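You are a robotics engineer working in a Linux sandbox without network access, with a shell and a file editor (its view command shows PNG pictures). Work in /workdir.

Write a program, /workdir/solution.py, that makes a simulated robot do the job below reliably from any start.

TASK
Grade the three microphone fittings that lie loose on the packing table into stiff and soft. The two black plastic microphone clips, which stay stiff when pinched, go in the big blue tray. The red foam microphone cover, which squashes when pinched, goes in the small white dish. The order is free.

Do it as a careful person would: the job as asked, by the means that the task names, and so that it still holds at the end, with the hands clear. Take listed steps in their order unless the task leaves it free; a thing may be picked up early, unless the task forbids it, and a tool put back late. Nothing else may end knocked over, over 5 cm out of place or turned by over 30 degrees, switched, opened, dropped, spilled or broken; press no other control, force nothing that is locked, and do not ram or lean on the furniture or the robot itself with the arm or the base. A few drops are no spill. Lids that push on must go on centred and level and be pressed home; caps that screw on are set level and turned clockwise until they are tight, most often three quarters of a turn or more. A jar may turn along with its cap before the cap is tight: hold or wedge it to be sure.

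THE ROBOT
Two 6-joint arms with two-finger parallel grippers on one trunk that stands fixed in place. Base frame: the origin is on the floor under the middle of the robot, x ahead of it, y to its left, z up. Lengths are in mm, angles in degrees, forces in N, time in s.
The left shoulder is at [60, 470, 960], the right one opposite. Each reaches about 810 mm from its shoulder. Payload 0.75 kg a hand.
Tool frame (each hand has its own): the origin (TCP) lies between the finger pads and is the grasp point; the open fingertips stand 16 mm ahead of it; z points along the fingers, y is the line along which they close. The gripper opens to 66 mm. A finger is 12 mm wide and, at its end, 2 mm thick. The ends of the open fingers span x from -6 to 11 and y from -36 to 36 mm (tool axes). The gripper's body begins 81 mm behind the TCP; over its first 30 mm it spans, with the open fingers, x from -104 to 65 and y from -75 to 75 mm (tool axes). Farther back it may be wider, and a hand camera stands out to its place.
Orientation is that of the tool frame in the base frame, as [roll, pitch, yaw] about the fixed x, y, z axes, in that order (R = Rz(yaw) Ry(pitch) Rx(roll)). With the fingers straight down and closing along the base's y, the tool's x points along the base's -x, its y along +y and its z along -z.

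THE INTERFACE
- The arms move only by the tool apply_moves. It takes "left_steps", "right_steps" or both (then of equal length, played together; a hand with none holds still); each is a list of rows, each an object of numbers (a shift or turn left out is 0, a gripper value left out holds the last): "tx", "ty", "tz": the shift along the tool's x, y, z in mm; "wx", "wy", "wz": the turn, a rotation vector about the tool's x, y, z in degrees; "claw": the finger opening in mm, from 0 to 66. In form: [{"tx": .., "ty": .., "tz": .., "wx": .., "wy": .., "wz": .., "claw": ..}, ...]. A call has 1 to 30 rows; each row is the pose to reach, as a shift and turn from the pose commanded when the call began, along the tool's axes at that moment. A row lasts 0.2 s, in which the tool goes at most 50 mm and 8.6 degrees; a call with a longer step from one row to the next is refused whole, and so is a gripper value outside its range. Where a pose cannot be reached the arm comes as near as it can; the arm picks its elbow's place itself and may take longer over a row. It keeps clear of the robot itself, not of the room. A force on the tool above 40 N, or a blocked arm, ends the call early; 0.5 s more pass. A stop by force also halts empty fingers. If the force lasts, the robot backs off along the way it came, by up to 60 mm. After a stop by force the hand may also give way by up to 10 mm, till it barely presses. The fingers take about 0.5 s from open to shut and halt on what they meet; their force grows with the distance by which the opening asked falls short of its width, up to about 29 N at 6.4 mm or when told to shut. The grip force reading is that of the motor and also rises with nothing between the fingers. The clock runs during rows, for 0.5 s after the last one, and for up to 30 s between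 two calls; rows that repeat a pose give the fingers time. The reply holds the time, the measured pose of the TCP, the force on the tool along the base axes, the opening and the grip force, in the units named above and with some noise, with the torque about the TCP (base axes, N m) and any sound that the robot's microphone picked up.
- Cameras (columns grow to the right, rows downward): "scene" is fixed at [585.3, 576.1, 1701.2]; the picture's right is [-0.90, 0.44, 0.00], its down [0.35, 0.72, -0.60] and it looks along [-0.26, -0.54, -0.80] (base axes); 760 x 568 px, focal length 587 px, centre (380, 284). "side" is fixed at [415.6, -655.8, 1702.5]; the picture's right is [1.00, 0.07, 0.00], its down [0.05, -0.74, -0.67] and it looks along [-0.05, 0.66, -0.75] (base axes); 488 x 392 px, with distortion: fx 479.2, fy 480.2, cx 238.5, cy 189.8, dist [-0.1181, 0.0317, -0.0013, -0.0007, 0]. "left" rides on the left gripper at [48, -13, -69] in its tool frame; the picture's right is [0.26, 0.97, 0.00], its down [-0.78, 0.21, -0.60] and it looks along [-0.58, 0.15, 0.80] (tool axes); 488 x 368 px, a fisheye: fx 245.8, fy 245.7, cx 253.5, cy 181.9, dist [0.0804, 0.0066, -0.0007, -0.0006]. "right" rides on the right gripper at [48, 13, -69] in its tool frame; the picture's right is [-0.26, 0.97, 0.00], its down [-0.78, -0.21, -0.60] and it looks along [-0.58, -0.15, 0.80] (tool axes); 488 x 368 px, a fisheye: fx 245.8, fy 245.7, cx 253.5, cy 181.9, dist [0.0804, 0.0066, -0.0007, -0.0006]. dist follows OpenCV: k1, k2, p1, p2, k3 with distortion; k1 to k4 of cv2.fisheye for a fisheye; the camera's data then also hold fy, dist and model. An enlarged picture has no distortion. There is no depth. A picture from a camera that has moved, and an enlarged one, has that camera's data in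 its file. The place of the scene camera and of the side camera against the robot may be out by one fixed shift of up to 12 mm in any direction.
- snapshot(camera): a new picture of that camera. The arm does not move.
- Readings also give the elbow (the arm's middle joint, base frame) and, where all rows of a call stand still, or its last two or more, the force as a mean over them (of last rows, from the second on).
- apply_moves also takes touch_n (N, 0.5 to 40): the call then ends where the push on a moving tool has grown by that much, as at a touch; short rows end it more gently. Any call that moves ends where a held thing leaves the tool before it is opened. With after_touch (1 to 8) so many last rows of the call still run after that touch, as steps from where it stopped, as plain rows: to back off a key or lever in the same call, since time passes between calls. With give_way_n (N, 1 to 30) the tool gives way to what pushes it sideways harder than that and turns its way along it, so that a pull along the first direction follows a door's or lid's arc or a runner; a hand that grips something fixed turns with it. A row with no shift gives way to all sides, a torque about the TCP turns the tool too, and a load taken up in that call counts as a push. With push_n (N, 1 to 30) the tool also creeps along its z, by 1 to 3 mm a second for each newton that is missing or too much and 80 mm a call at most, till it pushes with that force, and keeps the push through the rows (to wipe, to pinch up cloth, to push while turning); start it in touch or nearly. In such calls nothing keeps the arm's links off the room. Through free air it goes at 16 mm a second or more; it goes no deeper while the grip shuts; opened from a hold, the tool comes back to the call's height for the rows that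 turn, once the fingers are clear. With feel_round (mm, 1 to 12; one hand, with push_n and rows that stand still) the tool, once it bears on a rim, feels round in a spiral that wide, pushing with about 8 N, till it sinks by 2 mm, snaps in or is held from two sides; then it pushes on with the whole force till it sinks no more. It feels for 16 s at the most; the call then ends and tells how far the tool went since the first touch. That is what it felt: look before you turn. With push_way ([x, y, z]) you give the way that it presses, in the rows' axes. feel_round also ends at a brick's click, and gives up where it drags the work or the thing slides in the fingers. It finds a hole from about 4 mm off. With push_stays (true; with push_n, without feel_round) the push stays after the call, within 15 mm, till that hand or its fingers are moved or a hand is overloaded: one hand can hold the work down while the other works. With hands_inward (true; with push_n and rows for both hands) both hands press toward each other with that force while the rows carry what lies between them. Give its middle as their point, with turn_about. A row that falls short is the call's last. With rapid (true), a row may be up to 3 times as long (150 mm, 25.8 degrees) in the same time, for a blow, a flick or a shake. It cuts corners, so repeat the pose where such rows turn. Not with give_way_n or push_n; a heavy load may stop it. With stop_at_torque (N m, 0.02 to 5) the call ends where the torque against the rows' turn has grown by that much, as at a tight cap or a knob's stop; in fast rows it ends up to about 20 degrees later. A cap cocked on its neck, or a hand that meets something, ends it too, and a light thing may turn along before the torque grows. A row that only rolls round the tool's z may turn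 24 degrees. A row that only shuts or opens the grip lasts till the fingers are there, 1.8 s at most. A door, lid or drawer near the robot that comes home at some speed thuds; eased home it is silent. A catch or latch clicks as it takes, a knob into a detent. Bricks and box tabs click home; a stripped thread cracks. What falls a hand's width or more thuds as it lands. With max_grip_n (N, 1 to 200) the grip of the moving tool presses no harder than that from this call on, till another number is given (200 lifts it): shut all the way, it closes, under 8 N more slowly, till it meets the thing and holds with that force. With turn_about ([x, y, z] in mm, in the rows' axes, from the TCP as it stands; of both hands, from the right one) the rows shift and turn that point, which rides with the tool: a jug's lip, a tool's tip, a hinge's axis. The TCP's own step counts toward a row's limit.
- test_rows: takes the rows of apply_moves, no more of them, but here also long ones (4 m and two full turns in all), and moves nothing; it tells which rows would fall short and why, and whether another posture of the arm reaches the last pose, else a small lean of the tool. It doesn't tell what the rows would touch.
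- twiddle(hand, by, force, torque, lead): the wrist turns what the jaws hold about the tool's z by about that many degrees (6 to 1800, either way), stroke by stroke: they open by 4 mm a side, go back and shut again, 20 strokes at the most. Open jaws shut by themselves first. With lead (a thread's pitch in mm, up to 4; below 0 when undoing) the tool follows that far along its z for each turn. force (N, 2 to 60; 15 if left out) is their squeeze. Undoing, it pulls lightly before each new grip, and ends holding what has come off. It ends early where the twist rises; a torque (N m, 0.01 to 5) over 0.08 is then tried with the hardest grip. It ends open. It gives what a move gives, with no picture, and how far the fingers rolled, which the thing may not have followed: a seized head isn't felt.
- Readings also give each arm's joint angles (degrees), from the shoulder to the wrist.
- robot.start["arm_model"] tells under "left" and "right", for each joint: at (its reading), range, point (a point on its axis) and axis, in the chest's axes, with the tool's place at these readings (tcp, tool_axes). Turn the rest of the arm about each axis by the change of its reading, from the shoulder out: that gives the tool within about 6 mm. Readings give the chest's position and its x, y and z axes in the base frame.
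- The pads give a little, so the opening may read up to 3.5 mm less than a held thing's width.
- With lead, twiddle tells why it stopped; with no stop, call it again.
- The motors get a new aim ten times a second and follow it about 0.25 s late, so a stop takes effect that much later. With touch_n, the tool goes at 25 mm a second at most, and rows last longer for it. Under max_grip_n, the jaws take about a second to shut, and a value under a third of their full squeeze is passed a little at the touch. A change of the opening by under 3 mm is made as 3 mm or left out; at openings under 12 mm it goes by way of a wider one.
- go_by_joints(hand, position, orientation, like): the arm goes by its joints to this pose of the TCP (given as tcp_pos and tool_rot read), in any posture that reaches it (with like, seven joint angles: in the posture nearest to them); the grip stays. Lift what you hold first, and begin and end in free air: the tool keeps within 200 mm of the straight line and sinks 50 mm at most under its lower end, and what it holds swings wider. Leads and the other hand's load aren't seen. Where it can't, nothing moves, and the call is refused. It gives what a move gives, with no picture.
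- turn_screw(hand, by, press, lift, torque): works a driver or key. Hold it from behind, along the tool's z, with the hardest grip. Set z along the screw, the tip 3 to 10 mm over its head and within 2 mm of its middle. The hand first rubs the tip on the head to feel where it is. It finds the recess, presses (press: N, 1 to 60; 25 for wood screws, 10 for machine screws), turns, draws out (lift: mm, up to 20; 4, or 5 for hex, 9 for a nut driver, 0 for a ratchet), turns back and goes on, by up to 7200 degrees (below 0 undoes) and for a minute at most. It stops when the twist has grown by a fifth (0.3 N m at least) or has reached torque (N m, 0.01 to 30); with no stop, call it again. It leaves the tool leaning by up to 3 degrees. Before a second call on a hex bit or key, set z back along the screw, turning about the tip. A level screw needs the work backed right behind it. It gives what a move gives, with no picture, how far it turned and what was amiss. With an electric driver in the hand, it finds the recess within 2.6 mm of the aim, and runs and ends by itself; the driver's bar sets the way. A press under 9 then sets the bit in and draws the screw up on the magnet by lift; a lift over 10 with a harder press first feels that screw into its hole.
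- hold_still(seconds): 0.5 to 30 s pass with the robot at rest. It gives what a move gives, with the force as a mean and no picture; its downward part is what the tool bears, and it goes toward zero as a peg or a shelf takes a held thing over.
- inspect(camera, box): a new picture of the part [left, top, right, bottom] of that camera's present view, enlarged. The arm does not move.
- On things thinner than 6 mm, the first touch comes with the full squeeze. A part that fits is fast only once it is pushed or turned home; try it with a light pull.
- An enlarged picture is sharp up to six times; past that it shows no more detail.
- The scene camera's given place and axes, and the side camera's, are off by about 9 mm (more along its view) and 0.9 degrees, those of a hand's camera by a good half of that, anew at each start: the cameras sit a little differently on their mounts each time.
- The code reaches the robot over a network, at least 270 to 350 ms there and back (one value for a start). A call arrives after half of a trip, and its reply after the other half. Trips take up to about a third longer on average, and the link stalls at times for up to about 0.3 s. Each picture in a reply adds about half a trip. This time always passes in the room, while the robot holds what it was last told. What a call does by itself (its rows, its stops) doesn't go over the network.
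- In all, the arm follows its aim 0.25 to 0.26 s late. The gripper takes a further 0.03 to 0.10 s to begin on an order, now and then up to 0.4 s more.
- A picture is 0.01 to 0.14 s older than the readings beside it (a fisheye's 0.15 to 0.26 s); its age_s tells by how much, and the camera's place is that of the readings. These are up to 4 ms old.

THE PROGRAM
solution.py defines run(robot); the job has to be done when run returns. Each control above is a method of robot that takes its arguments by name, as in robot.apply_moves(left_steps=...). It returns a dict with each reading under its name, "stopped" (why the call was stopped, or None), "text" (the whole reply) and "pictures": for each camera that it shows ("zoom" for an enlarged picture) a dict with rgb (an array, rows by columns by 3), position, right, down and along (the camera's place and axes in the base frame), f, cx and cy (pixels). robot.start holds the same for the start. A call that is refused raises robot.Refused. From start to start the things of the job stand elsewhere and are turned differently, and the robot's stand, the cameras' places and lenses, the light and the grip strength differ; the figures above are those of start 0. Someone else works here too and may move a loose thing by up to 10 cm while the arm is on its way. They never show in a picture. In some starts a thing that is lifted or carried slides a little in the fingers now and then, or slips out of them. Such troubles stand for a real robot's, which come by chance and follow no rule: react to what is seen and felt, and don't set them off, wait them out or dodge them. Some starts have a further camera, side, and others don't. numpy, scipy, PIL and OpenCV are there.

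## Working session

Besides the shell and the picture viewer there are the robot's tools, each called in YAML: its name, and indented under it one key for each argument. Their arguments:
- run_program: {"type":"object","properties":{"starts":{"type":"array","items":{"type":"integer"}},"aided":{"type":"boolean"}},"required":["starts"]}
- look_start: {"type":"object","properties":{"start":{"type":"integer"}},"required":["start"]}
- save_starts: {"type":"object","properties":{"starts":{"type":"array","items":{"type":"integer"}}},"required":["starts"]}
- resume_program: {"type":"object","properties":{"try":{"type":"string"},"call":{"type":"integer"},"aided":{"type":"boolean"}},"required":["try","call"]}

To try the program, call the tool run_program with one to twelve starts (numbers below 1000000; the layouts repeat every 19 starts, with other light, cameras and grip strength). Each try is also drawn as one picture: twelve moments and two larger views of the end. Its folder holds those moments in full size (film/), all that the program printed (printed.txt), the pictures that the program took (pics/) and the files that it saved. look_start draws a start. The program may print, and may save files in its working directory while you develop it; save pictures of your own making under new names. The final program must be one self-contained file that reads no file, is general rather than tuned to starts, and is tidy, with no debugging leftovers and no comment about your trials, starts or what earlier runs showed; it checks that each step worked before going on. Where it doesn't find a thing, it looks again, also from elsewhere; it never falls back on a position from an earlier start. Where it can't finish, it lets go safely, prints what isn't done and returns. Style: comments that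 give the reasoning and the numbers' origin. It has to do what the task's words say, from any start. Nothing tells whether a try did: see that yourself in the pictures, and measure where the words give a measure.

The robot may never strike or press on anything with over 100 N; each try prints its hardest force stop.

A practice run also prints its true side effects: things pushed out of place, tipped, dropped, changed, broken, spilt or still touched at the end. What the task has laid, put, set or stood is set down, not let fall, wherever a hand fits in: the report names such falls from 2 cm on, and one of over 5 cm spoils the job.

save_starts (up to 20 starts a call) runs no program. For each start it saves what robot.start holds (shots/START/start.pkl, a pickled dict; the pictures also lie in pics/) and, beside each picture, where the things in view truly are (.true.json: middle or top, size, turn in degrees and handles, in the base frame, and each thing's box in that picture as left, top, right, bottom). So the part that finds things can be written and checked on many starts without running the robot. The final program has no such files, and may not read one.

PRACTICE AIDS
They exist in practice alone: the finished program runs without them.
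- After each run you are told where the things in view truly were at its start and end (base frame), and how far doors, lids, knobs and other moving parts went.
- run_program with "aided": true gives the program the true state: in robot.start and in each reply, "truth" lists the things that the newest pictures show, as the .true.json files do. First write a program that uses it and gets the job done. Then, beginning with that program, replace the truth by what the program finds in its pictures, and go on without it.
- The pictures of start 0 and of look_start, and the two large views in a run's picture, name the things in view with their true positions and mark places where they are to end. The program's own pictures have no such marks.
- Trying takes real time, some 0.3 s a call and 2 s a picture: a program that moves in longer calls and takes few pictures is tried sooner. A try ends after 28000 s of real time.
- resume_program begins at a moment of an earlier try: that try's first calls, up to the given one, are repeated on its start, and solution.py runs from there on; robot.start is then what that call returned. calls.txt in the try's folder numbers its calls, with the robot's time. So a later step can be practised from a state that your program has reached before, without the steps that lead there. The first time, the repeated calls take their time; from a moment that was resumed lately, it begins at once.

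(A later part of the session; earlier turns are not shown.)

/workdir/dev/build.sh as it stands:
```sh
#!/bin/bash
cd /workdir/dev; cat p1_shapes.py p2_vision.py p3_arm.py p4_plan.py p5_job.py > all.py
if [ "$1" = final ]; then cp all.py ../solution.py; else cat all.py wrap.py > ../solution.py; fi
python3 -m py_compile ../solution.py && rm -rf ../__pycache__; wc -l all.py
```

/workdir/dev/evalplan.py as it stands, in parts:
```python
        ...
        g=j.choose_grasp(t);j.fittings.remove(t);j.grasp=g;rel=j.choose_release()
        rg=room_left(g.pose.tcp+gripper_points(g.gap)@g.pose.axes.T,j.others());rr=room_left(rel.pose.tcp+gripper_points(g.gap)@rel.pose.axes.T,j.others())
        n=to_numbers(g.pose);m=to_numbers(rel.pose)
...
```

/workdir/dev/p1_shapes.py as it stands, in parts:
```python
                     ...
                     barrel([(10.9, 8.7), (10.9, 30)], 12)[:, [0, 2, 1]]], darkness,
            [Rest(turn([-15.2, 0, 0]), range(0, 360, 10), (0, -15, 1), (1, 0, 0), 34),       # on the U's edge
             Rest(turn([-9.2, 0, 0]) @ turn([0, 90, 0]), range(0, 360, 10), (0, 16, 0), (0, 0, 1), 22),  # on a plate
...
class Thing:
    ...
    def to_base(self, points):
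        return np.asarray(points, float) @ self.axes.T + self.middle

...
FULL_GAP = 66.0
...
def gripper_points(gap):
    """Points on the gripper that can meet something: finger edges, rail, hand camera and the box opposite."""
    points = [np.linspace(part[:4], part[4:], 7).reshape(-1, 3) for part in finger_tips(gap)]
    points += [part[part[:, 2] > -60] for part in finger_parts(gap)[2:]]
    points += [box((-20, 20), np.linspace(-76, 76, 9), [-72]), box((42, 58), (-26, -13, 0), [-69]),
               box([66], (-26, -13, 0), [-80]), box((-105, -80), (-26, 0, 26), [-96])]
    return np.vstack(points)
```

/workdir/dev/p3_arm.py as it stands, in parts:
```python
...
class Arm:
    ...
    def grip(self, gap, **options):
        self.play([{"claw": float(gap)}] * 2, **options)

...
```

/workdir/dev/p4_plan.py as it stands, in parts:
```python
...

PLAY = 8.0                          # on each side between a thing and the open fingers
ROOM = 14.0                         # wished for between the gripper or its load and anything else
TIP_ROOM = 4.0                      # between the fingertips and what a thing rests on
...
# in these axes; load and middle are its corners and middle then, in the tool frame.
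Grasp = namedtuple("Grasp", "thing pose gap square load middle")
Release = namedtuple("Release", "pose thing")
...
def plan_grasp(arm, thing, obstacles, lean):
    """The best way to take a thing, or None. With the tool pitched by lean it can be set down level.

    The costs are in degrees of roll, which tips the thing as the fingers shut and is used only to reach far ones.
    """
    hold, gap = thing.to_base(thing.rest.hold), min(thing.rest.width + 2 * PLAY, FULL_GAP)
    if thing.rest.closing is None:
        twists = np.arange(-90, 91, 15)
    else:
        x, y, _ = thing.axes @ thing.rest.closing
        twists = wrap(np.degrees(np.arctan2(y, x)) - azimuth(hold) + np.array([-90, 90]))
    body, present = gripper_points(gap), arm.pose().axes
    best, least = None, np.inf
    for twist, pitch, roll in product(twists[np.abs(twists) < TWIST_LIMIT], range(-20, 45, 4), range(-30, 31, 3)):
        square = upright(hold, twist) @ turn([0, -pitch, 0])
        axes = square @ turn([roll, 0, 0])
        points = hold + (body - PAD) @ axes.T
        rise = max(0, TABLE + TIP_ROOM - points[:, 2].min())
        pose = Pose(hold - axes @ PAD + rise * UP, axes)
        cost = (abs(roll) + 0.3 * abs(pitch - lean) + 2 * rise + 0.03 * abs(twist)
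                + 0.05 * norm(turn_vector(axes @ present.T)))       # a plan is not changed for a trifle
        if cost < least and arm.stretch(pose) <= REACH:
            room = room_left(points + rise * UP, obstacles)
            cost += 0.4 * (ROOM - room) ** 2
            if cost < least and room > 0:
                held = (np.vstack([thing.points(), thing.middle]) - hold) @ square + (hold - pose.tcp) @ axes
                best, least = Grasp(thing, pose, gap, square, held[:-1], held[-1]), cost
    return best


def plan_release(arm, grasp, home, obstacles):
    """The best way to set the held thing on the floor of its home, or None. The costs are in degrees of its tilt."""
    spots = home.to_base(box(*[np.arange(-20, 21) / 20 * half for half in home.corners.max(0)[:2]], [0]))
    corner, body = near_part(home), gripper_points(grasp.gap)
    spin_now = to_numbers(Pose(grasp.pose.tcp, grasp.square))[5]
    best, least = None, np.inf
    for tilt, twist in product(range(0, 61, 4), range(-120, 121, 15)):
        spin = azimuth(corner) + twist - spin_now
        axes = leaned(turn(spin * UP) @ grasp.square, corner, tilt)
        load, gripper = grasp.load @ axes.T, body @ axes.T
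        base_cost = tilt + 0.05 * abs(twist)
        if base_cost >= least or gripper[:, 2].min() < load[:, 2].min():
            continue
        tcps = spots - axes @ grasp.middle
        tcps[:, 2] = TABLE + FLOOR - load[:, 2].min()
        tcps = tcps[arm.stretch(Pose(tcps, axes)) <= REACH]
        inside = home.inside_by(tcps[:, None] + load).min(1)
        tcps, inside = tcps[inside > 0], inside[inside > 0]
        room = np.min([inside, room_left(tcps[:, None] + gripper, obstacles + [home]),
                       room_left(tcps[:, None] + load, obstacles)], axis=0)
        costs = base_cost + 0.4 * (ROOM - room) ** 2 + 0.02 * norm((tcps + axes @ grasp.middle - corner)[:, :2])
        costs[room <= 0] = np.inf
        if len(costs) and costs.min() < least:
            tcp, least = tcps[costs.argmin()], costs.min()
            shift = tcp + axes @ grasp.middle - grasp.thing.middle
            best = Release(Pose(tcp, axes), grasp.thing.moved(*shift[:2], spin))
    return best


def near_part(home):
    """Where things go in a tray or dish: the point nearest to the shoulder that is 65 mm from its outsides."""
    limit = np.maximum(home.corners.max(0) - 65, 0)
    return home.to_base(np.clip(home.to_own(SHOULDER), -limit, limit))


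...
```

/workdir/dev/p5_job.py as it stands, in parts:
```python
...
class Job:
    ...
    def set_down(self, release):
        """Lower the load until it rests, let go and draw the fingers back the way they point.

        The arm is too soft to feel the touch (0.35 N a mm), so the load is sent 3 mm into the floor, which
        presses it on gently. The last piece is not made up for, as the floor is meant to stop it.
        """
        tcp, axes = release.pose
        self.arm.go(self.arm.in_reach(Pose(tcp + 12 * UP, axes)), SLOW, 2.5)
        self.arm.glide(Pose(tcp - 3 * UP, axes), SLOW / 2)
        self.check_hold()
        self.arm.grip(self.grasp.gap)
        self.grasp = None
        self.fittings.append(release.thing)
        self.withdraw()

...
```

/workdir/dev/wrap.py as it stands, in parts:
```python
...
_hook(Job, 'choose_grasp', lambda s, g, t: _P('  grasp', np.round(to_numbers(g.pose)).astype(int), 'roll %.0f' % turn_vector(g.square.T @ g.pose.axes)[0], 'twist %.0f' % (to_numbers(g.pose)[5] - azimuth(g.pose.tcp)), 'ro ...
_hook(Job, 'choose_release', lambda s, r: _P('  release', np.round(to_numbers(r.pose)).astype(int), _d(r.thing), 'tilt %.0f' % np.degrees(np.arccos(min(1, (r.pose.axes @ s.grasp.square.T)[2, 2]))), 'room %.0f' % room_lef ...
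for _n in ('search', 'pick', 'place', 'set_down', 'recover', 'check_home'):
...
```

```bash
cd /workdir/dev; python3 - <<'E'
s=open('p1_shapes.py').read()
s=s.replace("(0, -15, 1), (1, 0, 0), 34),  ","(0, -16, 7), (1, 0, 0), 34),  ")
open('p1_shapes.py','w').write(s)
s=open('p4_plan.py').read()
s=s.replace("ROOM = 14.0 ","ROOM = 12.0 ")
s=s.replace('''PLAY = 8.0                          # on each side between a thing and the open fingers
''','''PLAY = 8.0                          # on each side between a thing and the fingers that come to take it
LET_GO = 5.0                        # and between it and the fingers that have let it go
''')
s=s.replace('"thing pose gap square load middle"','"thing pose gap release_gap square load middle"')
s=s.replace("    hold, gap = thing.to_base(thing.rest.hold), min(thing.rest.width + 2 * PLAY, FULL_GAP)\n","    hold = thing.to_base(thing.rest.hold)\n    gap, release_gap = (min(thing.rest.width + 2 * play, FULL_GAP) for play in (PLAY, LET_GO))\n")
s=s.replace("Grasp(thing, pose, gap, square,","Grasp(thing, pose, gap, release_gap, square,")
s=s.replace("near_part(home), gripper_points(grasp.gap)","near_part(home), gripper_points(grasp.release_gap)")
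s=s.replace("costs = base_cost + 0.4 * (ROOM - room) ** 2","costs = base_cost + 0.25 * (ROOM - room) ** 2")
s=s.replace("np.arange(-20, 21) / 20 * half","np.linspace(-half, half, 61)")
s=s.replace("base_cost = tilt + 0.05 * abs(twist)","base_cost = tilt + 0.03 * abs(twist)")
open('p4_plan.py','w').write(s)
s=open('p5_job.py').read()
s=s.replace("self.arm.grip(self.grasp.gap)","self.arm.grip(self.grasp.release_gap)")
open('p5_job.py','w').write(s)
E
sed -i 's/rr=room_left(rel.pose.tcp+gripper_points(g.gap)/rr=room_left(rel.pose.tcp+gripper_points(g.release_gap)/' evalplan.py; sed -i 's/gripper_points(s.grasp.gap)/gripper_points(s.grasp.release_gap)/' wrap.py; ./build.sh; python3 evalplan.py | cut -c1-130
```

```text
1034 all.py
 0 G l12 r  0 tw  -3 rm12 > (479, -23) l20 t 8 tw 11 rm11 | G l12 r  0 tw  50 rm12 > (412, -42) l12 t 0 tw  1 rm10 | G l 0 r  0 tw
 1 G l 0 r  0 tw   8 rm12 > (475,  45) l 4 t 4 tw-36 rm12 | G l 0 r  0 tw   8 rm12 > (415,  23) l 0 t 0 tw  0 rm12 | G l 0 r  0 tw
 2 G l12 r  0 tw -59 rm12 > (471,  -2) l16 t 4 tw-35 rm10 | G l12 r  0 tw  60 rm12 > (416, -37) l12 t 0 tw  1 rm12 | G l 0 r  0 tw
 3 G l12 r  0 tw   7 rm12 > (471,  -2) l16 t 4 tw-35 rm10 | G l12 r  0 tw 100 rm12 > (416, -37) l12 t 0 tw  1 rm12 | G l 0 r  0 tw
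 4 G l24 r  0 tw  47 rm12 > (479, -58) l31 t 8 tw-36 rm10 | G l28 r -3 tw -70 rm12 > (421, -77) l28 t 0 tw -0 rm11 | G l 0 r  0 tw
 5 G l24 r  0 tw  34 rm12 > (486, -74) l32 t 8 tw -5 rm11 | G l24 r  0 tw  58 rm12 > (421, -86) l24 t 0 tw  0 rm12 | G l 0 r  0 tw
 6 G l20 r  0 tw   1 rm12 > (529, -37) l32 t12 tw -3 rm12 | G l20 r  0 tw  24 rm12 > (460, -36) l20 t 0 tw 16 rm 9 | G l 0 r  0 tw
 7 G l32 r  0 tw  65 rm12 > (532, -68) l44 t12 tw-20 rm 8 | G l36 r 18 tw  82 rm12 > (473, -81) l32 t 0 tw -0 rm12 | G l 0 r  0 tw
 8 G l12 r  0 tw  11 rm12 > (471,  -2) l16 t 4 tw-35 rm10 | G l12 r  0 tw  46 rm12 > (415, -25) l12 t 0 tw  0 rm12 | G l 0 r  0 tw
 9 G l16 r  0 tw 119 rm12 > (485, -68) l32 t16 tw-21 rm 9 | G l27 r 12 tw  81 rm12 > (421, -77) l24 t 0 tw -0 rm12 | G l 0 r  0 tw
10 G l24 r  0 tw -48 rm12 > (486, -74) l32 t 8 tw -5 rm11 | G l24 r  0 tw  34 rm12 > (421, -86) l24 t 0 tw  0 rm12 | G l 0 r  0 tw
11 G l32 r  0 tw  63 rm12 > (499,-139) l55 t24 tw-16 rm 9 | G l44 r  0 tw -47 rm12 > (477, -94) l44 t 0 tw-30 rm10 | G l 0 r  0 tw
12 G l12 r  0 tw  39 rm12 > (471,  -2) l16 t 4 tw-35 rm10 | G l12 r  0 tw  77 rm12 > (415, -25) l12 t 0 tw  0 rm12 | G l 0 r  0 tw
13 G l24 r  0 tw   2 rm12 > (479, -58) l31 t 8 tw-36 rm10 | G l24 r  0 tw  36 rm12 > (421, -82) l24 t 0 tw  0 rm12 | G l 0 r  0 tw
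14 G l12 r  0 tw  83 rm12 > (471,  -2) l16 t 4 tw-35 rm10 | G l12 r  0 tw -71 rm12 > (415, -25) l12 t 0 tw  0 rm12 | G l 0 r  0 tw
15 G l24 r  0 tw  -8 rm12 > (486, -74) l32 t 8 tw -5 rm11 | G l22 r  9 tw  84 rm12 > (418, -73) l20 t 0 tw -0 rm12 | G l 0 r  0 tw
16 G l21 r  6 tw  75 rm10 > (494, -27) l28 t12 tw-123 rm10 | G l12 r  0 tw  22 rm12 > (415, -29) l12 t 0 tw  0 rm12 | G l 0 r  0 t
17 G l12 r  0 tw  49 rm12 > (479, -23) l20 t 8 tw 11 rm11 | G l28 r  0 tw -69 rm12 > (424, -60) l28 t 0 tw  1 rm12 | G l 0 r  0 tw
18 G l12 r  0 tw   5 rm12 > (471,  -2) l16 t 4 tw-35 rm10 | G l12 r  0 tw  70 rm12 > (415, -25) l12 t 0 tw  0 rm12 | G l 0 r  0 tw
```

run_program:
  starts: [0,7]
  aided: true

```text
start 0: the program ran to its end; ended at 179 s after 106 calls; force stops 0; side effects: none; picture: runs/007_start0/film.png
truly, at the start (base frame, mm): microphone clip middle [358.0, 135.0, 878.0], turned 39.0 degrees; outgoing mail tray top [470.0, -110.0, 863.0], turned 90.0 degrees; microphone clip middle [468.0, 144.0, 878.0], turned 103.0 degrees; foam windscreen middle [420.0, 220.0, 895.0]; pick dish top [420.0, 360.0, 863.0], turned 90.0 degrees; pick dish middle [420.0, 360.0, 867.0], turned 90.0 degrees; rubber stamp middle [415.0, -430.0, 896.0], turned -90.0 degrees; rubber stamp middle [415.0, -330.0, 896.0], turned -90.0 degrees; postal scale power key middle [657.0, 240.0, 893.0], slid to -0.0 (shut 0.0, open 3.0); ink pad middle [585.0, -360.0, 868.0], turned -90.0 degrees; postal scale tare key middle [657.0, 80.0, 893.0], slid to -0.0 (shut 0.0, open 3.0); outgoing mail tray middle [470.0, -110.0, 885.0], turned 90.0 degrees
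truly, at the end (base frame, mm): microphone clip middle [409.0, -15.0, 881.0], turned 36.0 degrees; outgoing mail tray top [468.0, -105.0, 863.0], turned 91.0 degrees; microphone clip middle [479.0, -61.0, 879.0], turned 96.0 degrees; foam windscreen middle [416.0, 354.0, 898.0]; pick dish top [420.0, 360.0, 863.0], turned 90.0 degrees; rubber stamp middle [415.0, -430.0, 896.0], turned -90.0 degrees; rubber stamp middle [415.0, -330.0, 896.0], turned -90.0 degrees; pick dish middle [420.0, 360.0, 867.0], turned 90.0 degrees; print transfer middle [385.0, 700.0, 860.0], its own corners [[335.0, 765.0, 860.0], [335.0, 635.0, 860.0], [435.0, 635.0, 860.0], [435.0, 765.0, 860.0]], 100% lying open; sealer timer knob middle [556.0, 628.0, 885.0], turned to 0.0 degrees (shut 0.0, open 270.0); ink pad middle [585.0, -360.0, 868.0], turned -90.0 degrees; sealer arm middle [714.0, 610.0, 992.0], turned to -0.0 degrees (shut 0.0, open 22.0)
truly, parts that move: postal scale power key slides from 0 (shut) to 3 (open) mm: -0 at the start, -0 to -0 on the way, -0 at the end; postal scale tare key slides from 0 (shut) to 3 (open) mm: -0 at the start, -0 to -0 on the way, -0 at the end; sealer timer knob turns from 0 (shut) to 270 (open) degrees: 0 at the start, 0 to 0 on the way, 0 at the end; sealer arm turns from 0 (shut) to 22 (open) degrees: -0 at the start, -0 to -0 on the way, -0 at the end; postage print key slides from 0 (shut) to 3 (open) mm: -0 at the start, -0 to -0 on the way, -0 at the end; scale pan slides from 0 (shut) to 10 (open) mm: 0.6 at the start, 0.6 to 0.6 on the way, 0.6 at the end
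Done.

start 7: the program ran to its end; ended at 185 s after 102 calls; force stops 0; side effects: none; picture: runs/007_start7/film.png
truly, at the start (base frame, mm): microphone clip middle [446.0, 75.0, 878.0], turned 110.0 degrees; outgoing mail tray top [520.0, -160.0, 863.0], turned 90.0 degrees; microphone clip middle [595.0, 109.0, 878.0], turned -38.0 degrees; foam windscreen middle [470.0, 170.0, 895.0]; pick dish top [470.0, 310.0, 863.0], turned 90.0 degrees; pick dish middle [470.0, 310.0, 867.0], turned 90.0 degrees; outgoing mail tray middle [520.0, -160.0, 885.0], turned 90.0 degrees; rubber stamp middle [465.0, -380.0, 896.0], turned -90.0 degrees
truly, at the end (base frame, mm): microphone clip middle [464.0, -61.0, 881.0], turned 38.0 degrees; outgoing mail tray top [517.0, -150.0, 863.0], turned 91.0 degrees; microphone clip middle [534.0, -81.0, 881.0], turned -157.0 degrees; foam windscreen middle [476.0, 293.0, 898.0]; pick dish top [470.0, 310.0, 863.0], turned 90.0 degrees; rubber stamp middle [465.0, -480.0, 896.0], turned -90.0 degrees; rubber stamp middle [465.0, -380.0, 896.0], turned -90.0 degrees; print transfer middle [435.0, 650.0, 860.0], its own corners [[385.0, 715.0, 860.0], [385.0, 585.0, 860.0], [485.0, 585.0, 860.0], [485.0, 715.0, 860.0]], 100% lying open; pick dish middle [470.0, 310.0, 867.0], turned 90.0 degrees; sealer timer knob middle [606.0, 578.0, 885.0], turned to 0.0 degrees (shut 0.0, open 270.0); ink pad middle [635.0, -410.0, 868.0], turned -90.0 degrees
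truly, parts that move: sealer timer knob turns from 0 (shut) to 270 (open) degrees: 0 at the start, 0 to 0 on the way, 0 at the end; postal scale tare key slides from 0 (shut) to 3 (open) mm: -0 at the start, -0 to -0 on the way, -0 at the end; postal scale power key slides from 0 (shut) to 3 (open) mm: -0 at the start, -0 to -0 on the way, -0 at the end; postage print key slides from 0 (shut) to 3 (open) mm: -0 at the start, -0 to -0 on the way, -0 at the end; scale pan slides from 0 (shut) to 10 (open) mm: 0.6 at the start, 0.6 to 0.6 on the way, 0.6 at the end; sealer arm turns from 0 (shut) to 22 (open) degrees: -0 at the start, -0 to -0 on the way, -0 at the end
Done.
```

```bash
cd /workdir/runs/007_start7; cut -c1-250 out.txt | grep -v "^     found"; cat > /workdir/dev/mont.py <<'E'
import sys,glob,cv2,numpy as np
fs=sorted(glob.glob(sys.argv[1]+'/look*.png'))
if len(sys.argv)>2: fs=[fs[int(k)] for k in sys.argv[2:]]
ims=[cv2.imread(f) for f in fs];n=4 if len(ims)>6 else 3 if len(ims)>4 else len(ims) if len(ims)<4 else 2
ims+=[ims[0]*0]*(-len(ims)%n)
cv2.imwrite('/tmp/a.png',np.vstack([np.hstack(ims[k:k+n]) for k in range(0,len(ims),n)]))
E
python3 /workdir/dev/mont.py .
```

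```text
   glide 1 [ 280 -430 1130    0    0    0] D 998 miss [ 2.9 -0.2 -2. ] 0.8deg F 13 gap 65.9 q6 10 t 3.0
== search call 1
   glide 2 [ 300  520 1130    0    0    0] D 444 miss [-1.8  0.  -2.1] 0.7deg F 6 gap 65.9 q6 -12 t 5.9
   glide 5 [ 439   35 1081  -18  -15  -50] D 581 miss [ 1.3  2.5 -0.6] 0.6deg F 30 gap 65.9 q6 -1 t 15.3
LOOK 0 call 6 err [4.5 0.6 2.8] (521.9, -171.8, 88, 0.95, 0.87) (490.5, 328.5, 90, 0.66) [('clip', 0, 604.8, 98.3, -41, 0.85)]
     truth [('micr', [446.0, 75.0, 878.0], 110.0, 15), ('micr', [595.0, 109.0, 878.0], -38.0, 15), ('foam', [470.0, 170.0, 895.0], None, None), ('outg', [520.0, -160.0, 885.0], 90.0, 0), ('pick', [470.0, 310.0, 867.0], 90.0, 0)]
   glide 7 [ 498  339 1092    2    6  -18] D 571 miss [ 1.7 -3.3  1.3] 0.5deg F 29 gap 65.9 q6 -2 t 20.0
LOOK 1 call 8 err [4.5 0.6 2.8] (521.9, -171.8, 88, 0.95, 0.13) (471.3, 313.8, 90, 0.6) [('clip', 0, 604.8, 98.3, -41, 0.85), ('foam cover', 0, 466.7, 174.3, -3, 0.95), ('clip', 0, 440.1, 76.3, 108, 0.79)]
     truth [('micr', [446.0, 75.0, 878.0], 110.0, 15), ('micr', [595.0, 109.0, 878.0], -38.0, 15), ('foam', [470.0, 170.0, 895.0], None, None), ('pick', [470.0, 310.0, 867.0], 90.0, 0), ('outg', [520.0, -160.0, 885.0], 90.0, 0)]
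== pick call 8
  grasp [469 173 926   0   0 -21] roll 0 twist 15 room 12
   glide 9 [ 469  173 1016    0    0  -21] D 556 miss [1.1 4.  1.4] 0.4deg F 10 gap 65.9 q6 15 t 24.0
   glide 10 [ 469  173 1016    0    0  -21] D 556 miss [ 0.7 -1.3  0.8] 0.5deg F 6 gap 65.9 q6 15 t 25.1
LOOK 2 call 11 err [-0.7  0.6  2.8] (521.9, -171.8, 88, 0.95, 0.17) (482.0, 296.0, 90, 0.47) [('foam cover', 0, 470.5, 166.0, 1, 0.97), ('clip', 0, 597.1, 98.3, -42, 0.87), ('clip', 0, 443.8, 70.7, 107, 0.81)]
     truth [('micr', [446.0, 75.0, 878.0], 110.0, 15), ('micr', [595.0, 109.0, 878.0], -38.0, 15), ('foam', [470.0, 170.0, 895.0], None, None), ('pick', [470.0, 310.0, 867.0], 90.0, 0), ('outg', [520.0, -160.0, 885.0], 90.0, 0)]
  grasp [473 165 926   0   0 -22] roll 0 twist 15 room 12
   glide 12 [473 165 966   0   0 -22] D 545 miss [1.2 0.4 1.5] 0.5deg F 8 gap 65.9 q6 16 t 29.1
LOOK 3 call 13 err [4.5 0.6 2.8] (521.9, -171.8, 88, 0.95, 0.11) (477.2, 290.7, 85, 0.53) [('foam cover', 0, 470.5, 165.3, -1, 0.96), ('clip', 0, 596.6, 97.2, -42, 0.84), ('clip', 0, 443.4, 70.1, 107, 0.82)]
     truth [('micr', [446.0, 75.0, 878.0], 110.0, 15), ('micr', [595.0, 109.0, 878.0], -38.0, 15), ('foam', [470.0, 170.0, 895.0], None, None), ('pick', [470.0, 310.0, 867.0], 90.0, 0), ('outg', [520.0, -160.0, 885.0], 90.0, 0)]
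  grasp [473 164 926   0   0 -22] roll 0 twist 15 room 12
   glide 14 [473 164 956   0   0 -22] D 540 miss [-0.5 -1.3 -0. ] 0.2deg F 10 gap 65.9 q6 16 t 33.1
   glide 15 [473 164 926   0   0 -22] D 530 miss [-0.8 -0.9 -0.3] 0.0deg F 9 gap 65.9 q6 16 t 34.8
   call 16 {'claw': 0.0} gap 4.6 F 17.9  {}
== place call 16
  release [480 290 929   0   0 -23] ('foam cover', 0, 477.2, 290.7, -2, 0.0) tilt 0 room 12
   glide 17 [472 164 991   0   0 -22] D 553 miss [ -0.9   0.7 -18.1] 2.0deg F 11 gap 4.6 q6 16 t 39.5
   glide 18 [472 164 991   0   0 -22] D 553 miss [-0.1  0.1 -4.9] 0.8deg F 9 gap 4.6 q6 15 t 40.6
   glide 19 [480 290 991   0   0 -23] D 501 miss [ 1.9 -2.5  6.2] 0.9deg F 23 gap 4.6 q6 0 t 42.9
   glide 20 [480 290 991   0   0 -23] D 501 miss [-0.5  1.1 -0.6] 0.6deg F 23 gap 4.6 q6 -0 t 44.0
LOOK 4 call 21 err [9.6 0.6 2.7] (499.8, -164.6, 86, 0.99, 0.3) (477.2, 290.7, 85, 0.53) [('clip', 0, 596.6, 97.2, -42, 0.84), ('clip', 0, 438.3, 73.0, 106, 0.81)]
     truth [('micr', [446.0, 75.0, 878.0], 110.0, 15), ('micr', [595.0, 109.0, 878.0], -38.0, 15), ('foam', [476.0, 294.0, 959.0], None, None), ('pick', [470.0, 310.0, 867.0], 90.0, 0)]
  release [480 290 929   0   0 -23] ('foam cover', 0, 477.2, 290.7, -2, 0.0) tilt 0 room 12
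   glide 22 [479 291 995  -1   0 -23] D 499 miss [-0.3  0.5  0.5] 0.1deg F 11 gap 4.6 q6 -0 t 48.1
   glide 23 [480 290 960   0   0 -23] D 486 miss [ 2.   0.2 17.2] 2.0deg F 8 gap 4.6 q6 0 t 49.4
   glide 24 [480 290 960   0   0 -23] D 486 miss [-0.5  0.1 -0.5] 0.2deg F 7 gap 4.6 q6 1 t 50.5
== set_down call 24
   glide 25 [480 290 941   0   0 -23] D 479 miss [-0.1 -0.2 -0.4] 0.2deg F 8 gap 4.6 q6 1 t 52.0
   glide 26 [480 290 926   0   0 -23] D 474 miss [ 0.4 -0.7  2.5] 0.3deg F 10 gap 4.4 q6 1 t 53.8
   call 27 {'claw': 66.0} gap 65.9 F 0.1  {}
   glide 28 [479 289 985   0   0 -24] D 496 miss [ -2.6   0.9 -21. ] 2.6deg F 9 gap 65.9 q6 0 t 57.1
   glide 29 [479 289 985   0   0 -24] D 496 miss [ 0.2 -0.2  0.3] 0.1deg F 10 gap 65.9 q6 0 t 58.4
   call 30 {'claw': 66.0} gap 65.9 F 0.1  {}
== check_home call 30
   glide 31 [ 486  301 1120    2    6  -23] D 585 miss [-4.9  1.6 17.3] 2.1deg F 29 gap 65.9 q6 -1 t 61.4
   glide 32 [ 486  301 1120    2    6  -23] D 585 miss [-0.2  0.1  3.9] 0.6deg F 4 gap 65.9 q6 -2 t 62.5
LOOK 5 call 33 err [9.6 0.6 2.7] (499.8, -164.6, 86, 0.99, 0.2) (473.0, 307.9, 85, 0.34) [('clip', 0, 596.6, 97.2, -42, 0.84), ('foam cover', 0, 478.3, 293.6, -2, 0.93), ('clip', 0, 442.1, 72.0, 108, 0.87)]
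     truth [('micr', [446.0, 75.0, 878.0], 110.0, 15), ('micr', [595.0, 109.0, 878.0], -38.0, 15), ('foam', [476.0, 293.0, 898.0], None, None), ('pick', [470.0, 310.0, 867.0], 90.0, 0), ('outg', [520.0, -160.0, 885.0], 90.0, 0)]
== pick call 33
  grasp [584  87 899  10 -30  44] roll 15 twist 80 room 12
   glide 34 [539  72 976  10 -30  44] D 593 miss [-2.2  3.2 -9.2] 1.4deg F 34 gap 65.9 q6 95 t 68.5
   glide 35 [539  72 976  10 -30  44] D 593 miss [ 1.6 -0.3  1.2] 0.5deg F 35 gap 65.9 q6 95 t 69.5
LOOK 6 call 36 err [-0.2  0.6  2.8] (499.8, -164.6, 86, 0.99, 0.0) (473.0, 307.9, 85, 0.34) [('foam cover', 0, 478.3, 293.6, -2, 0.93), ('clip', 0, 442.1, 72.0, 108, 0.87), ('clip', 0, 600.1, 101.6, -43, 0.72)]
     truth [('micr', [446.0, 75.0, 878.0], 110.0, 15), ('micr', [595.0, 109.0, 878.0], -38.0, 15), ('foam', [476.0, 293.0, 898.0], None, None), ('outg', [520.0, -160.0, 885.0], 90.0, 0), ('pick', [470.0, 310.0, 867.0], 90.0, 0)]
  grasp [587  92 899   9 -30  43] roll 15 twist 79 room 12
   glide 37 [567  86 933   9 -30  43] D 592 miss [-0.4 -1.3  3.2] 0.3deg F 9 gap 65.9 q6 93 t 72.7
   glide 38 [567  86 933   9 -30  43] D 592 miss [ 1.1 -1.3  0.1] 0.4deg F 7 gap 65.9 q6 93 t 73.8
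   call 39 {'claw': 50.0} gap 50.0 F 0.0  {}
LOOK 7 call 40 err [-3.2  0.5  2.8] (499.8, -164.6, 86, 0.99, 0.0) (473.0, 307.9, 85, 0.34) [('foam cover', 0, 478.3, 293.6, -2, 0.93), ('clip', 0, 442.1, 72.0, 108, 0.87), ('clip', 0, 596.1, 100.3, -43, 0.76)]
     truth [('micr', [446.0, 75.0, 878.0], 110.0, 15), ('micr', [595.0, 109.0, 878.0], -38.0, 15), ('foam', [476.0, 293.0, 898.0], None, None), ('pick', [470.0, 310.0, 867.0], 90.0, 0), ('outg', [520.0, -160.0, 885.0], 90.0, 0)]
  grasp [583  90 899   9 -30  43] roll 15 twist 79 room 12
   glide 41 [568  86 925   9 -30  43] D 591 miss [ 0.   0.2 -1.3] 0.3deg F 9 gap 50.0 q6 93 t 78.3
   glide 42 [583  90 899   9 -30  43] D 593 miss [-1.9  0.9  3.1] 0.1deg F 33 gap 50.0 q6 94 t 79.9
   glide 43 [583  90 899   9 -30  43] D 593 miss [ 0.9 -1.2 -0.2] 0.3deg F 35 gap 50.0 q6 93 t 81.0
   call 44 {'claw': 0.0} gap 32.9 F 28.4  {}
== place call 44
  release [522 -78 901 -36 -17 -70] ('clip', 0, 530.0, -96.5, -159, 0.0) tilt 12 room 7
   glide 45 [585  90 971   7 -34  44] D 595 miss [  0.6   1.5 -28.2] 2.6deg F 9 gap 32.9 q6 92 t 86.9
   glide 46 [585  90 971   7 -34  44] D 595 miss [-0.4 -0.6 -0.1] 0.3deg F 9 gap 32.9 q6 92 t 88.1
   glide 48 [522 -78 971 -40 -20 -71] D 596 miss [ 0.2  2.1 31.7] 2.5deg F 14 gap 32.9 q6 -29 t 94.7
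   glide 49 [522 -78 971 -40 -20 -71] D 596 miss [-0.6  0.  -0.1] 0.3deg F 26 gap 32.9 q6 -29 t 95.9
LOOK 8 call 50 err [-3.2  0.5  2.8] (499.8, -164.6, 86, 0.99, 0.44) (473.0, 307.9, 85, 0.34) [('foam cover', 0, 478.3, 293.6, -2, 0.93), ('clip', 0, 442.1, 72.0, 108, 0.87)]
     truth [('micr', [446.0, 75.0, 878.0], 110.0, 15), ('micr', [533.0, -85.0, 960.0], -159.0, 4), ('foam', [476.0, 293.0, 898.0], None, None), ('outg', [520.0, -160.0, 885.0], 90.0, 0)]
  release [522 -78 901 -36 -17 -70] ('clip', 0, 530.0, -96.5, -159, 0.0) tilt 12 room 7
   glide 51 [521 -78 971 -40 -20 -71] D 596 miss [-0.3 -0.4 -0.8] 0.2deg F 10 gap 32.9 q6 -29 t 101.4
   glide 52 [522 -78 968 -40 -20 -71] D 595 miss [ 0.3 -1.1 -4.3] 0.3deg F 18 gap 32.9 q6 -29 t 102.7
== set_down call 52
   glide 53 [522 -78 913 -37 -17 -70] D 595 miss [-0.6 -0.9  9. ] 0.9deg F 12 gap 32.9 q6 -29 t 105.0
   glide 54 [522 -78 913 -37 -17 -70] D 595 miss [-0.8 -0.3 -4.5] 0.5deg F 30 gap 32.9 q6 -29 t 106.4
   glide 55 [522 -78 913 -37 -17 -70] D 595 miss [-0.6  0.1 -4.7] 0.6deg F 17 gap 32.9 q6 -29 t 107.5
   glide 56 [522 -78 898 -36 -17 -70] D 596 miss [ 1.  -0.9  7.9] 1.0deg F 3 gap 32.9 q6 -30 t 108.9
   call 57 {'claw': 44.0} gap 43.9 F 0.0  {}
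   glide 58 [507 -44 951 -37 -17 -70] D 569 miss [  0.1  -0.2 -24.7] 2.1deg F 32 gap 43.9 q6 -33 t 112.2
   glide 59 [507 -44 951 -37 -17 -70] D 569 miss [-0.3  1.1 -4.5] 0.6deg F 16 gap 43.9 q6 -32 t 113.5
   call 60 {'claw': 66.0} gap 65.9 F 0.0  {}
== check_home call 60
   glide 61 [506 -43 980 -37 -17 -70] D 576 miss [-1.2  1.2 -5.9] 0.3deg F 9 gap 65.9 q6 -31 t 116.1
   glide 62 [ 461    6 1067  -22  -18  -50] D 586 miss [0.9 1.2 2.3] 0.3deg F 10 gap 65.9 q6 -1 t 118.2
LOOK 9 call 63 err [-4.  -0.2  3.9] (510.0, -161.5, 90, 1.0, 0.77) (473.0, 307.9, 85, 0.34) [('foam cover', 0, 478.3, 293.6, -2, 0.93), ('clip', 0, 442.1, 72.0, 108, 0.87), ('clip', 0, 533.5, -97.4, -158, 0.88)]
     truth [('micr', [446.0, 75.0, 878.0], 110.0, 15), ('micr', [534.0, -81.0, 881.0], -157.0, 15), ('foam', [476.0, 293.0, 898.0], None, None), ('outg', [517.0, -151.0, 885.0], 91.0, 0), ('pick', [470.0, 310.0, 867.0], 90.0, 0)]
== pick call 63
  grasp [453  75 899   9 -27  18] roll 0 twist 63 room 12
   glide 64 [413  62 979   9 -27  18] D 540 miss [ 0.3 -2.5 12.9] 1.1deg F 9 gap 65.9 q6 84 t 123.9
   glide 65 [413  62 979   9 -27  18] D 540 miss [-0.9  0.7  6. ] 0.5deg F 16 gap 65.9 q6 84 t 125.0
   glide 66 [413  62 979   9 -27  18] D 540 miss [-0.6 -0.3  4.6] 0.7deg F 9 gap 65.9 q6 84 t 126.0
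LOOK 10 call 67 err [ 1.6 -0.2  3.9] (492.8, -167.5, 88, 1.0, 0.29) (473.0, 307.9, 85, 0.34) [('foam cover', 0, 478.3, 293.6, -2, 0.93), ('clip', 0, 522.9, -102.2, -161, 0.9), ('clip', 0, 442.5, 63.2, 106, 0.74)]
     truth [('micr', [446.0, 75.0, 878.0], 110.0, 15), ('micr', [534.0, -81.0, 881.0], -157.0, 15), ('foam', [476.0, 293.0, 898.0], None, None), ('outg', [517.0, -151.0, 885.0], 91.0, 0), ('pick', [470.0, 310.0, 867.0], 90.0, 0)]
  grasp [453  66 899   8 -27  16] roll 0 twist 61 room 12
   glide 68 [435  61 935   8 -27  16] D 533 miss [-0.7 -0.4  5.6] 1.0deg F 7 gap 65.9 q6 83 t 129.7
   glide 69 [435  61 935   8 -27  16] D 533 miss [-0.2  0.5 -2.5] 0.4deg F 4 gap 65.9 q6 83 t 130.8
   call 70 {'claw': 50.0} gap 50.0 F 0.0  {}
LOOK 11 call 71 err [-0.6 -0.2  3.9] (492.8, -167.5, 88, 1.0, 0.16) (473.0, 307.9, 85, 0.34) [('foam cover', 0, 478.3, 293.6, -2, 0.93), ('clip', 0, 522.9, -102.2, -161, 0.9), ('clip', 0, 443.0, 64.1, 105, 0.75)]
     truth [('micr', [446.0, 75.0, 878.0], 110.0, 15), ('micr', [534.0, -81.0, 881.0], -157.0, 15), ('foam', [476.0, 293.0, 898.0], None, None), ('outg', [517.0, -151.0, 885.0], 91.0, 0), ('pick', [470.0, 310.0, 867.0], 90.0, 0)]
  grasp [454  67 899   7 -27  15] roll 0 twist 61 room 12
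   glide 72 [440  63 926   7 -27  15] D 531 miss [-0.5  0.3  1. ] 0.4deg F 5 gap 50.0 q6 83 t 135.4
   glide 73 [454  67 899   7 -27  15] D 529 miss [-0.7 -1.7  0.3] 0.5deg F 8 gap 50.0 q6 83 t 137.1
   call 74 {'claw': 0.0} gap 33.1 F 27.8  {}
== place call 74
  release [455 -91 902 -23 -16 -55] ('clip', 0, 448.2, -81.9, 35, 0.0) tilt 0 room 12
   glide 75 [454  66 969   7 -27  15] D 548 miss [ -0.9   1.7 -28.1] 2.8deg F 10 gap 33.1 q6 77 t 140.2
   glide 76 [454  66 969   7 -27  15] D 548 miss [-0.9  0.1 -0.2] 0.4deg F 10 gap 33.1 q6 76 t 141.5
   glide 77 [455 -91 969 -27 -19 -55] D 597 miss [ 2.6  2.1 27. ] 2.3deg F 34 gap 33.1 q6 1 t 145.7
   glide 78 [455 -91 969 -27 -19 -55] D 597 miss [ 0.9 -0.9  6.2] 0.6deg F 6 gap 33.1 q6 0 t 146.9
   glide 79 [455 -91 969 -27 -19 -55] D 597 miss [ 0.6 -0.1 -4.5] 0.2deg F 15 gap 33.1 q6 0 t 148.0
LOOK 12 call 80 err [-3.9 -0.1  3.8] (514.5, -161.7, 89, 0.89, 0.49) (473.0, 307.9, 85, 0.34) [('foam cover', 0, 478.3, 293.6, -2, 0.93), ('clip', 0, 531.5, -94.2, -159, 0.73)]
     truth [('micr', [454.0, -73.0, 942.0], 36.0, 18), ('micr', [534.0, -81.0, 881.0], -157.0, 15), ('foam', [476.0, 293.0, 898.0], None, None), ('outg', [517.0, -151.0, 885.0], 91.0, 0), ('pick', [470.0, 310.0, 867.0], 90.0, 0)]
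  release [467 -81 902 -23 -17 -54] ('clip', 0, 460.4, -72.5, 36, 0.0) tilt 0 room 12
   glide 81 [455 -91 972 -28 -19 -55] D 596 miss [-0.3  0.  -6.7] 0.9deg F 30 gap 33.1 q6 0 t 151.1
   glide 82 [455 -91 972 -28 -19 -55] D 596 miss [-0.3 -0.8 -4.8] 0.5deg F 3 gap 33.1 q6 0 t 152.2
   glide 83 [467 -81 972 -27 -20 -54] D 594 miss [ -1.9  -1.2 -14.9] 1.3deg F 39 gap 33.1 q6 0 t 153.4
   glide 84 [467 -81 972 -27 -20 -54] D 594 miss [ -1.7  -0.3 -11.8] 1.1deg F 17 gap 33.1 q6 1 t 155.0
   glide 85 [467 -81 972 -27 -20 -54] D 594 miss [-0.1 -0.1 -9.4] 0.7deg F 19 gap 33.1 q6 0 t 156.1
== set_down call 85
   glide 86 [467 -81 914 -23 -17 -54] D 596 miss [ 2.1 -0.1 29. ] 2.4deg F 24 gap 33.1 q6 1 t 158.5
   glide 87 [467 -81 914 -23 -17 -54] D 596 miss [1.1 0.3 0.7] 0.3deg F 24 gap 33.1 q6 1 t 160.2
   glide 88 [467 -81 899 -23 -17 -54] D 596 miss [ 0.2  0.  -0.1] 0.2deg F 34 gap 33.1 q6 1 t 162.0
   call 89 {'claw': 44.0} gap 44.1 F 0.0  {}
   glide 90 [451 -60 949 -22 -17 -54] D 582 miss [ -0.1  -0.4 -19.1] 1.6deg F 35 gap 44.1 q6 1 t 165.0
   glide 91 [451 -60 949 -22 -17 -54] D 582 miss [-1.   0.5 -1.7] 0.2deg F 35 gap 44.1 q6 1 t 166.1
   call 92 {'claw': 66.0} gap 65.9 F 0.1  {}
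== check_home call 92
   glide 93 [450 -59 980 -22 -16 -54] D 591 miss [-0.2  1.   9. ] 1.0deg F 22 gap 65.9 q6 1 t 168.7
   glide 94 [450 -59 980 -22 -16 -54] D 591 miss [-2.  -0.1 13.8] 1.2deg F 23 gap 65.9 q6 0 t 169.8
   glide 95 [450 -59 980 -22 -16 -54] D 591 miss [-0.4 -0.6  1.4] 0.1deg F 21 gap 65.9 q6 0 t 171.0
   glide 96 [ 434   16 1071  -20  -16  -52] D 573 miss [  4.3  -3.6 -17.6] 1.2deg F 29 gap 65.9 q6 -2 t 172.6
   glide 97 [ 434   16 1071  -20  -16  -52] D 573 miss [ 0.3  1.7 -0.1] 0.2deg F 28 gap 65.9 q6 -1 t 173.8
LOOK 13 call 98 err [4.  0.8 3. ] (517.6, -161.3, 89, 0.97, 0.85) (473.0, 307.9, 85, 0.34) [('foam cover', 0, 478.3, 293.6, -2, 0.93), ('clip', 0, 536.9, -97.7, -159, 0.88), ('clip', 0, 462.8, -72.1, 35, 0.75)]
     truth [('micr', [464.0, -61.0, 881.0], 38.0, 15), ('micr', [534.0, -81.0, 881.0], -157.0, 15), ('foam', [476.0, 293.0, 898.0], None, None), ('outg', [517.0, -150.0, 885.0], 91.0, 0), ('pick', [470.0, 310.0, 867.0], 90.0, 0)]
== check_home call 98
   glide 99 [ 479  307 1120    2    4  -23] D 576 miss [-6.3  3.1 11.3] 2.1deg F 29 gap 65.9 q6 -2 t 178.7
   glide 100 [ 479  307 1120    2    4  -23] D 576 miss [0.6 2.7 0.8] 0.5deg F 25 gap 65.9 q6 -2 t 179.7
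LOOK 14 call 101 err [4.  0.8 3. ] (517.6, -161.3, 89, 0.97, 0.19) (470.6, 312.9, 85, 0.41) [('clip', 0, 536.9, -97.7, -159, 0.88), ('foam cover', 0, 477.2, 295.0, 0, 0.96), ('clip', 0, 461.1, -73.1, 174, 0.51)]
     truth [('micr', [464.0, -61.0, 881.0], 38.0, 15), ('micr', [534.0, -81.0, 881.0], -157.0, 15), ('foam', [476.0, 293.0, 898.0], None, None), ('pick', [470.0, 310.0, 867.0], 90.0, 0)]
   glide 102 [ 300  520 1130    0    0    0] D 435 miss [ 5.8 -0.5 -1.5] 0.6deg F 13 gap 65.9 q6 -13 t 184.4
PRINT Done.
cpu 35
```

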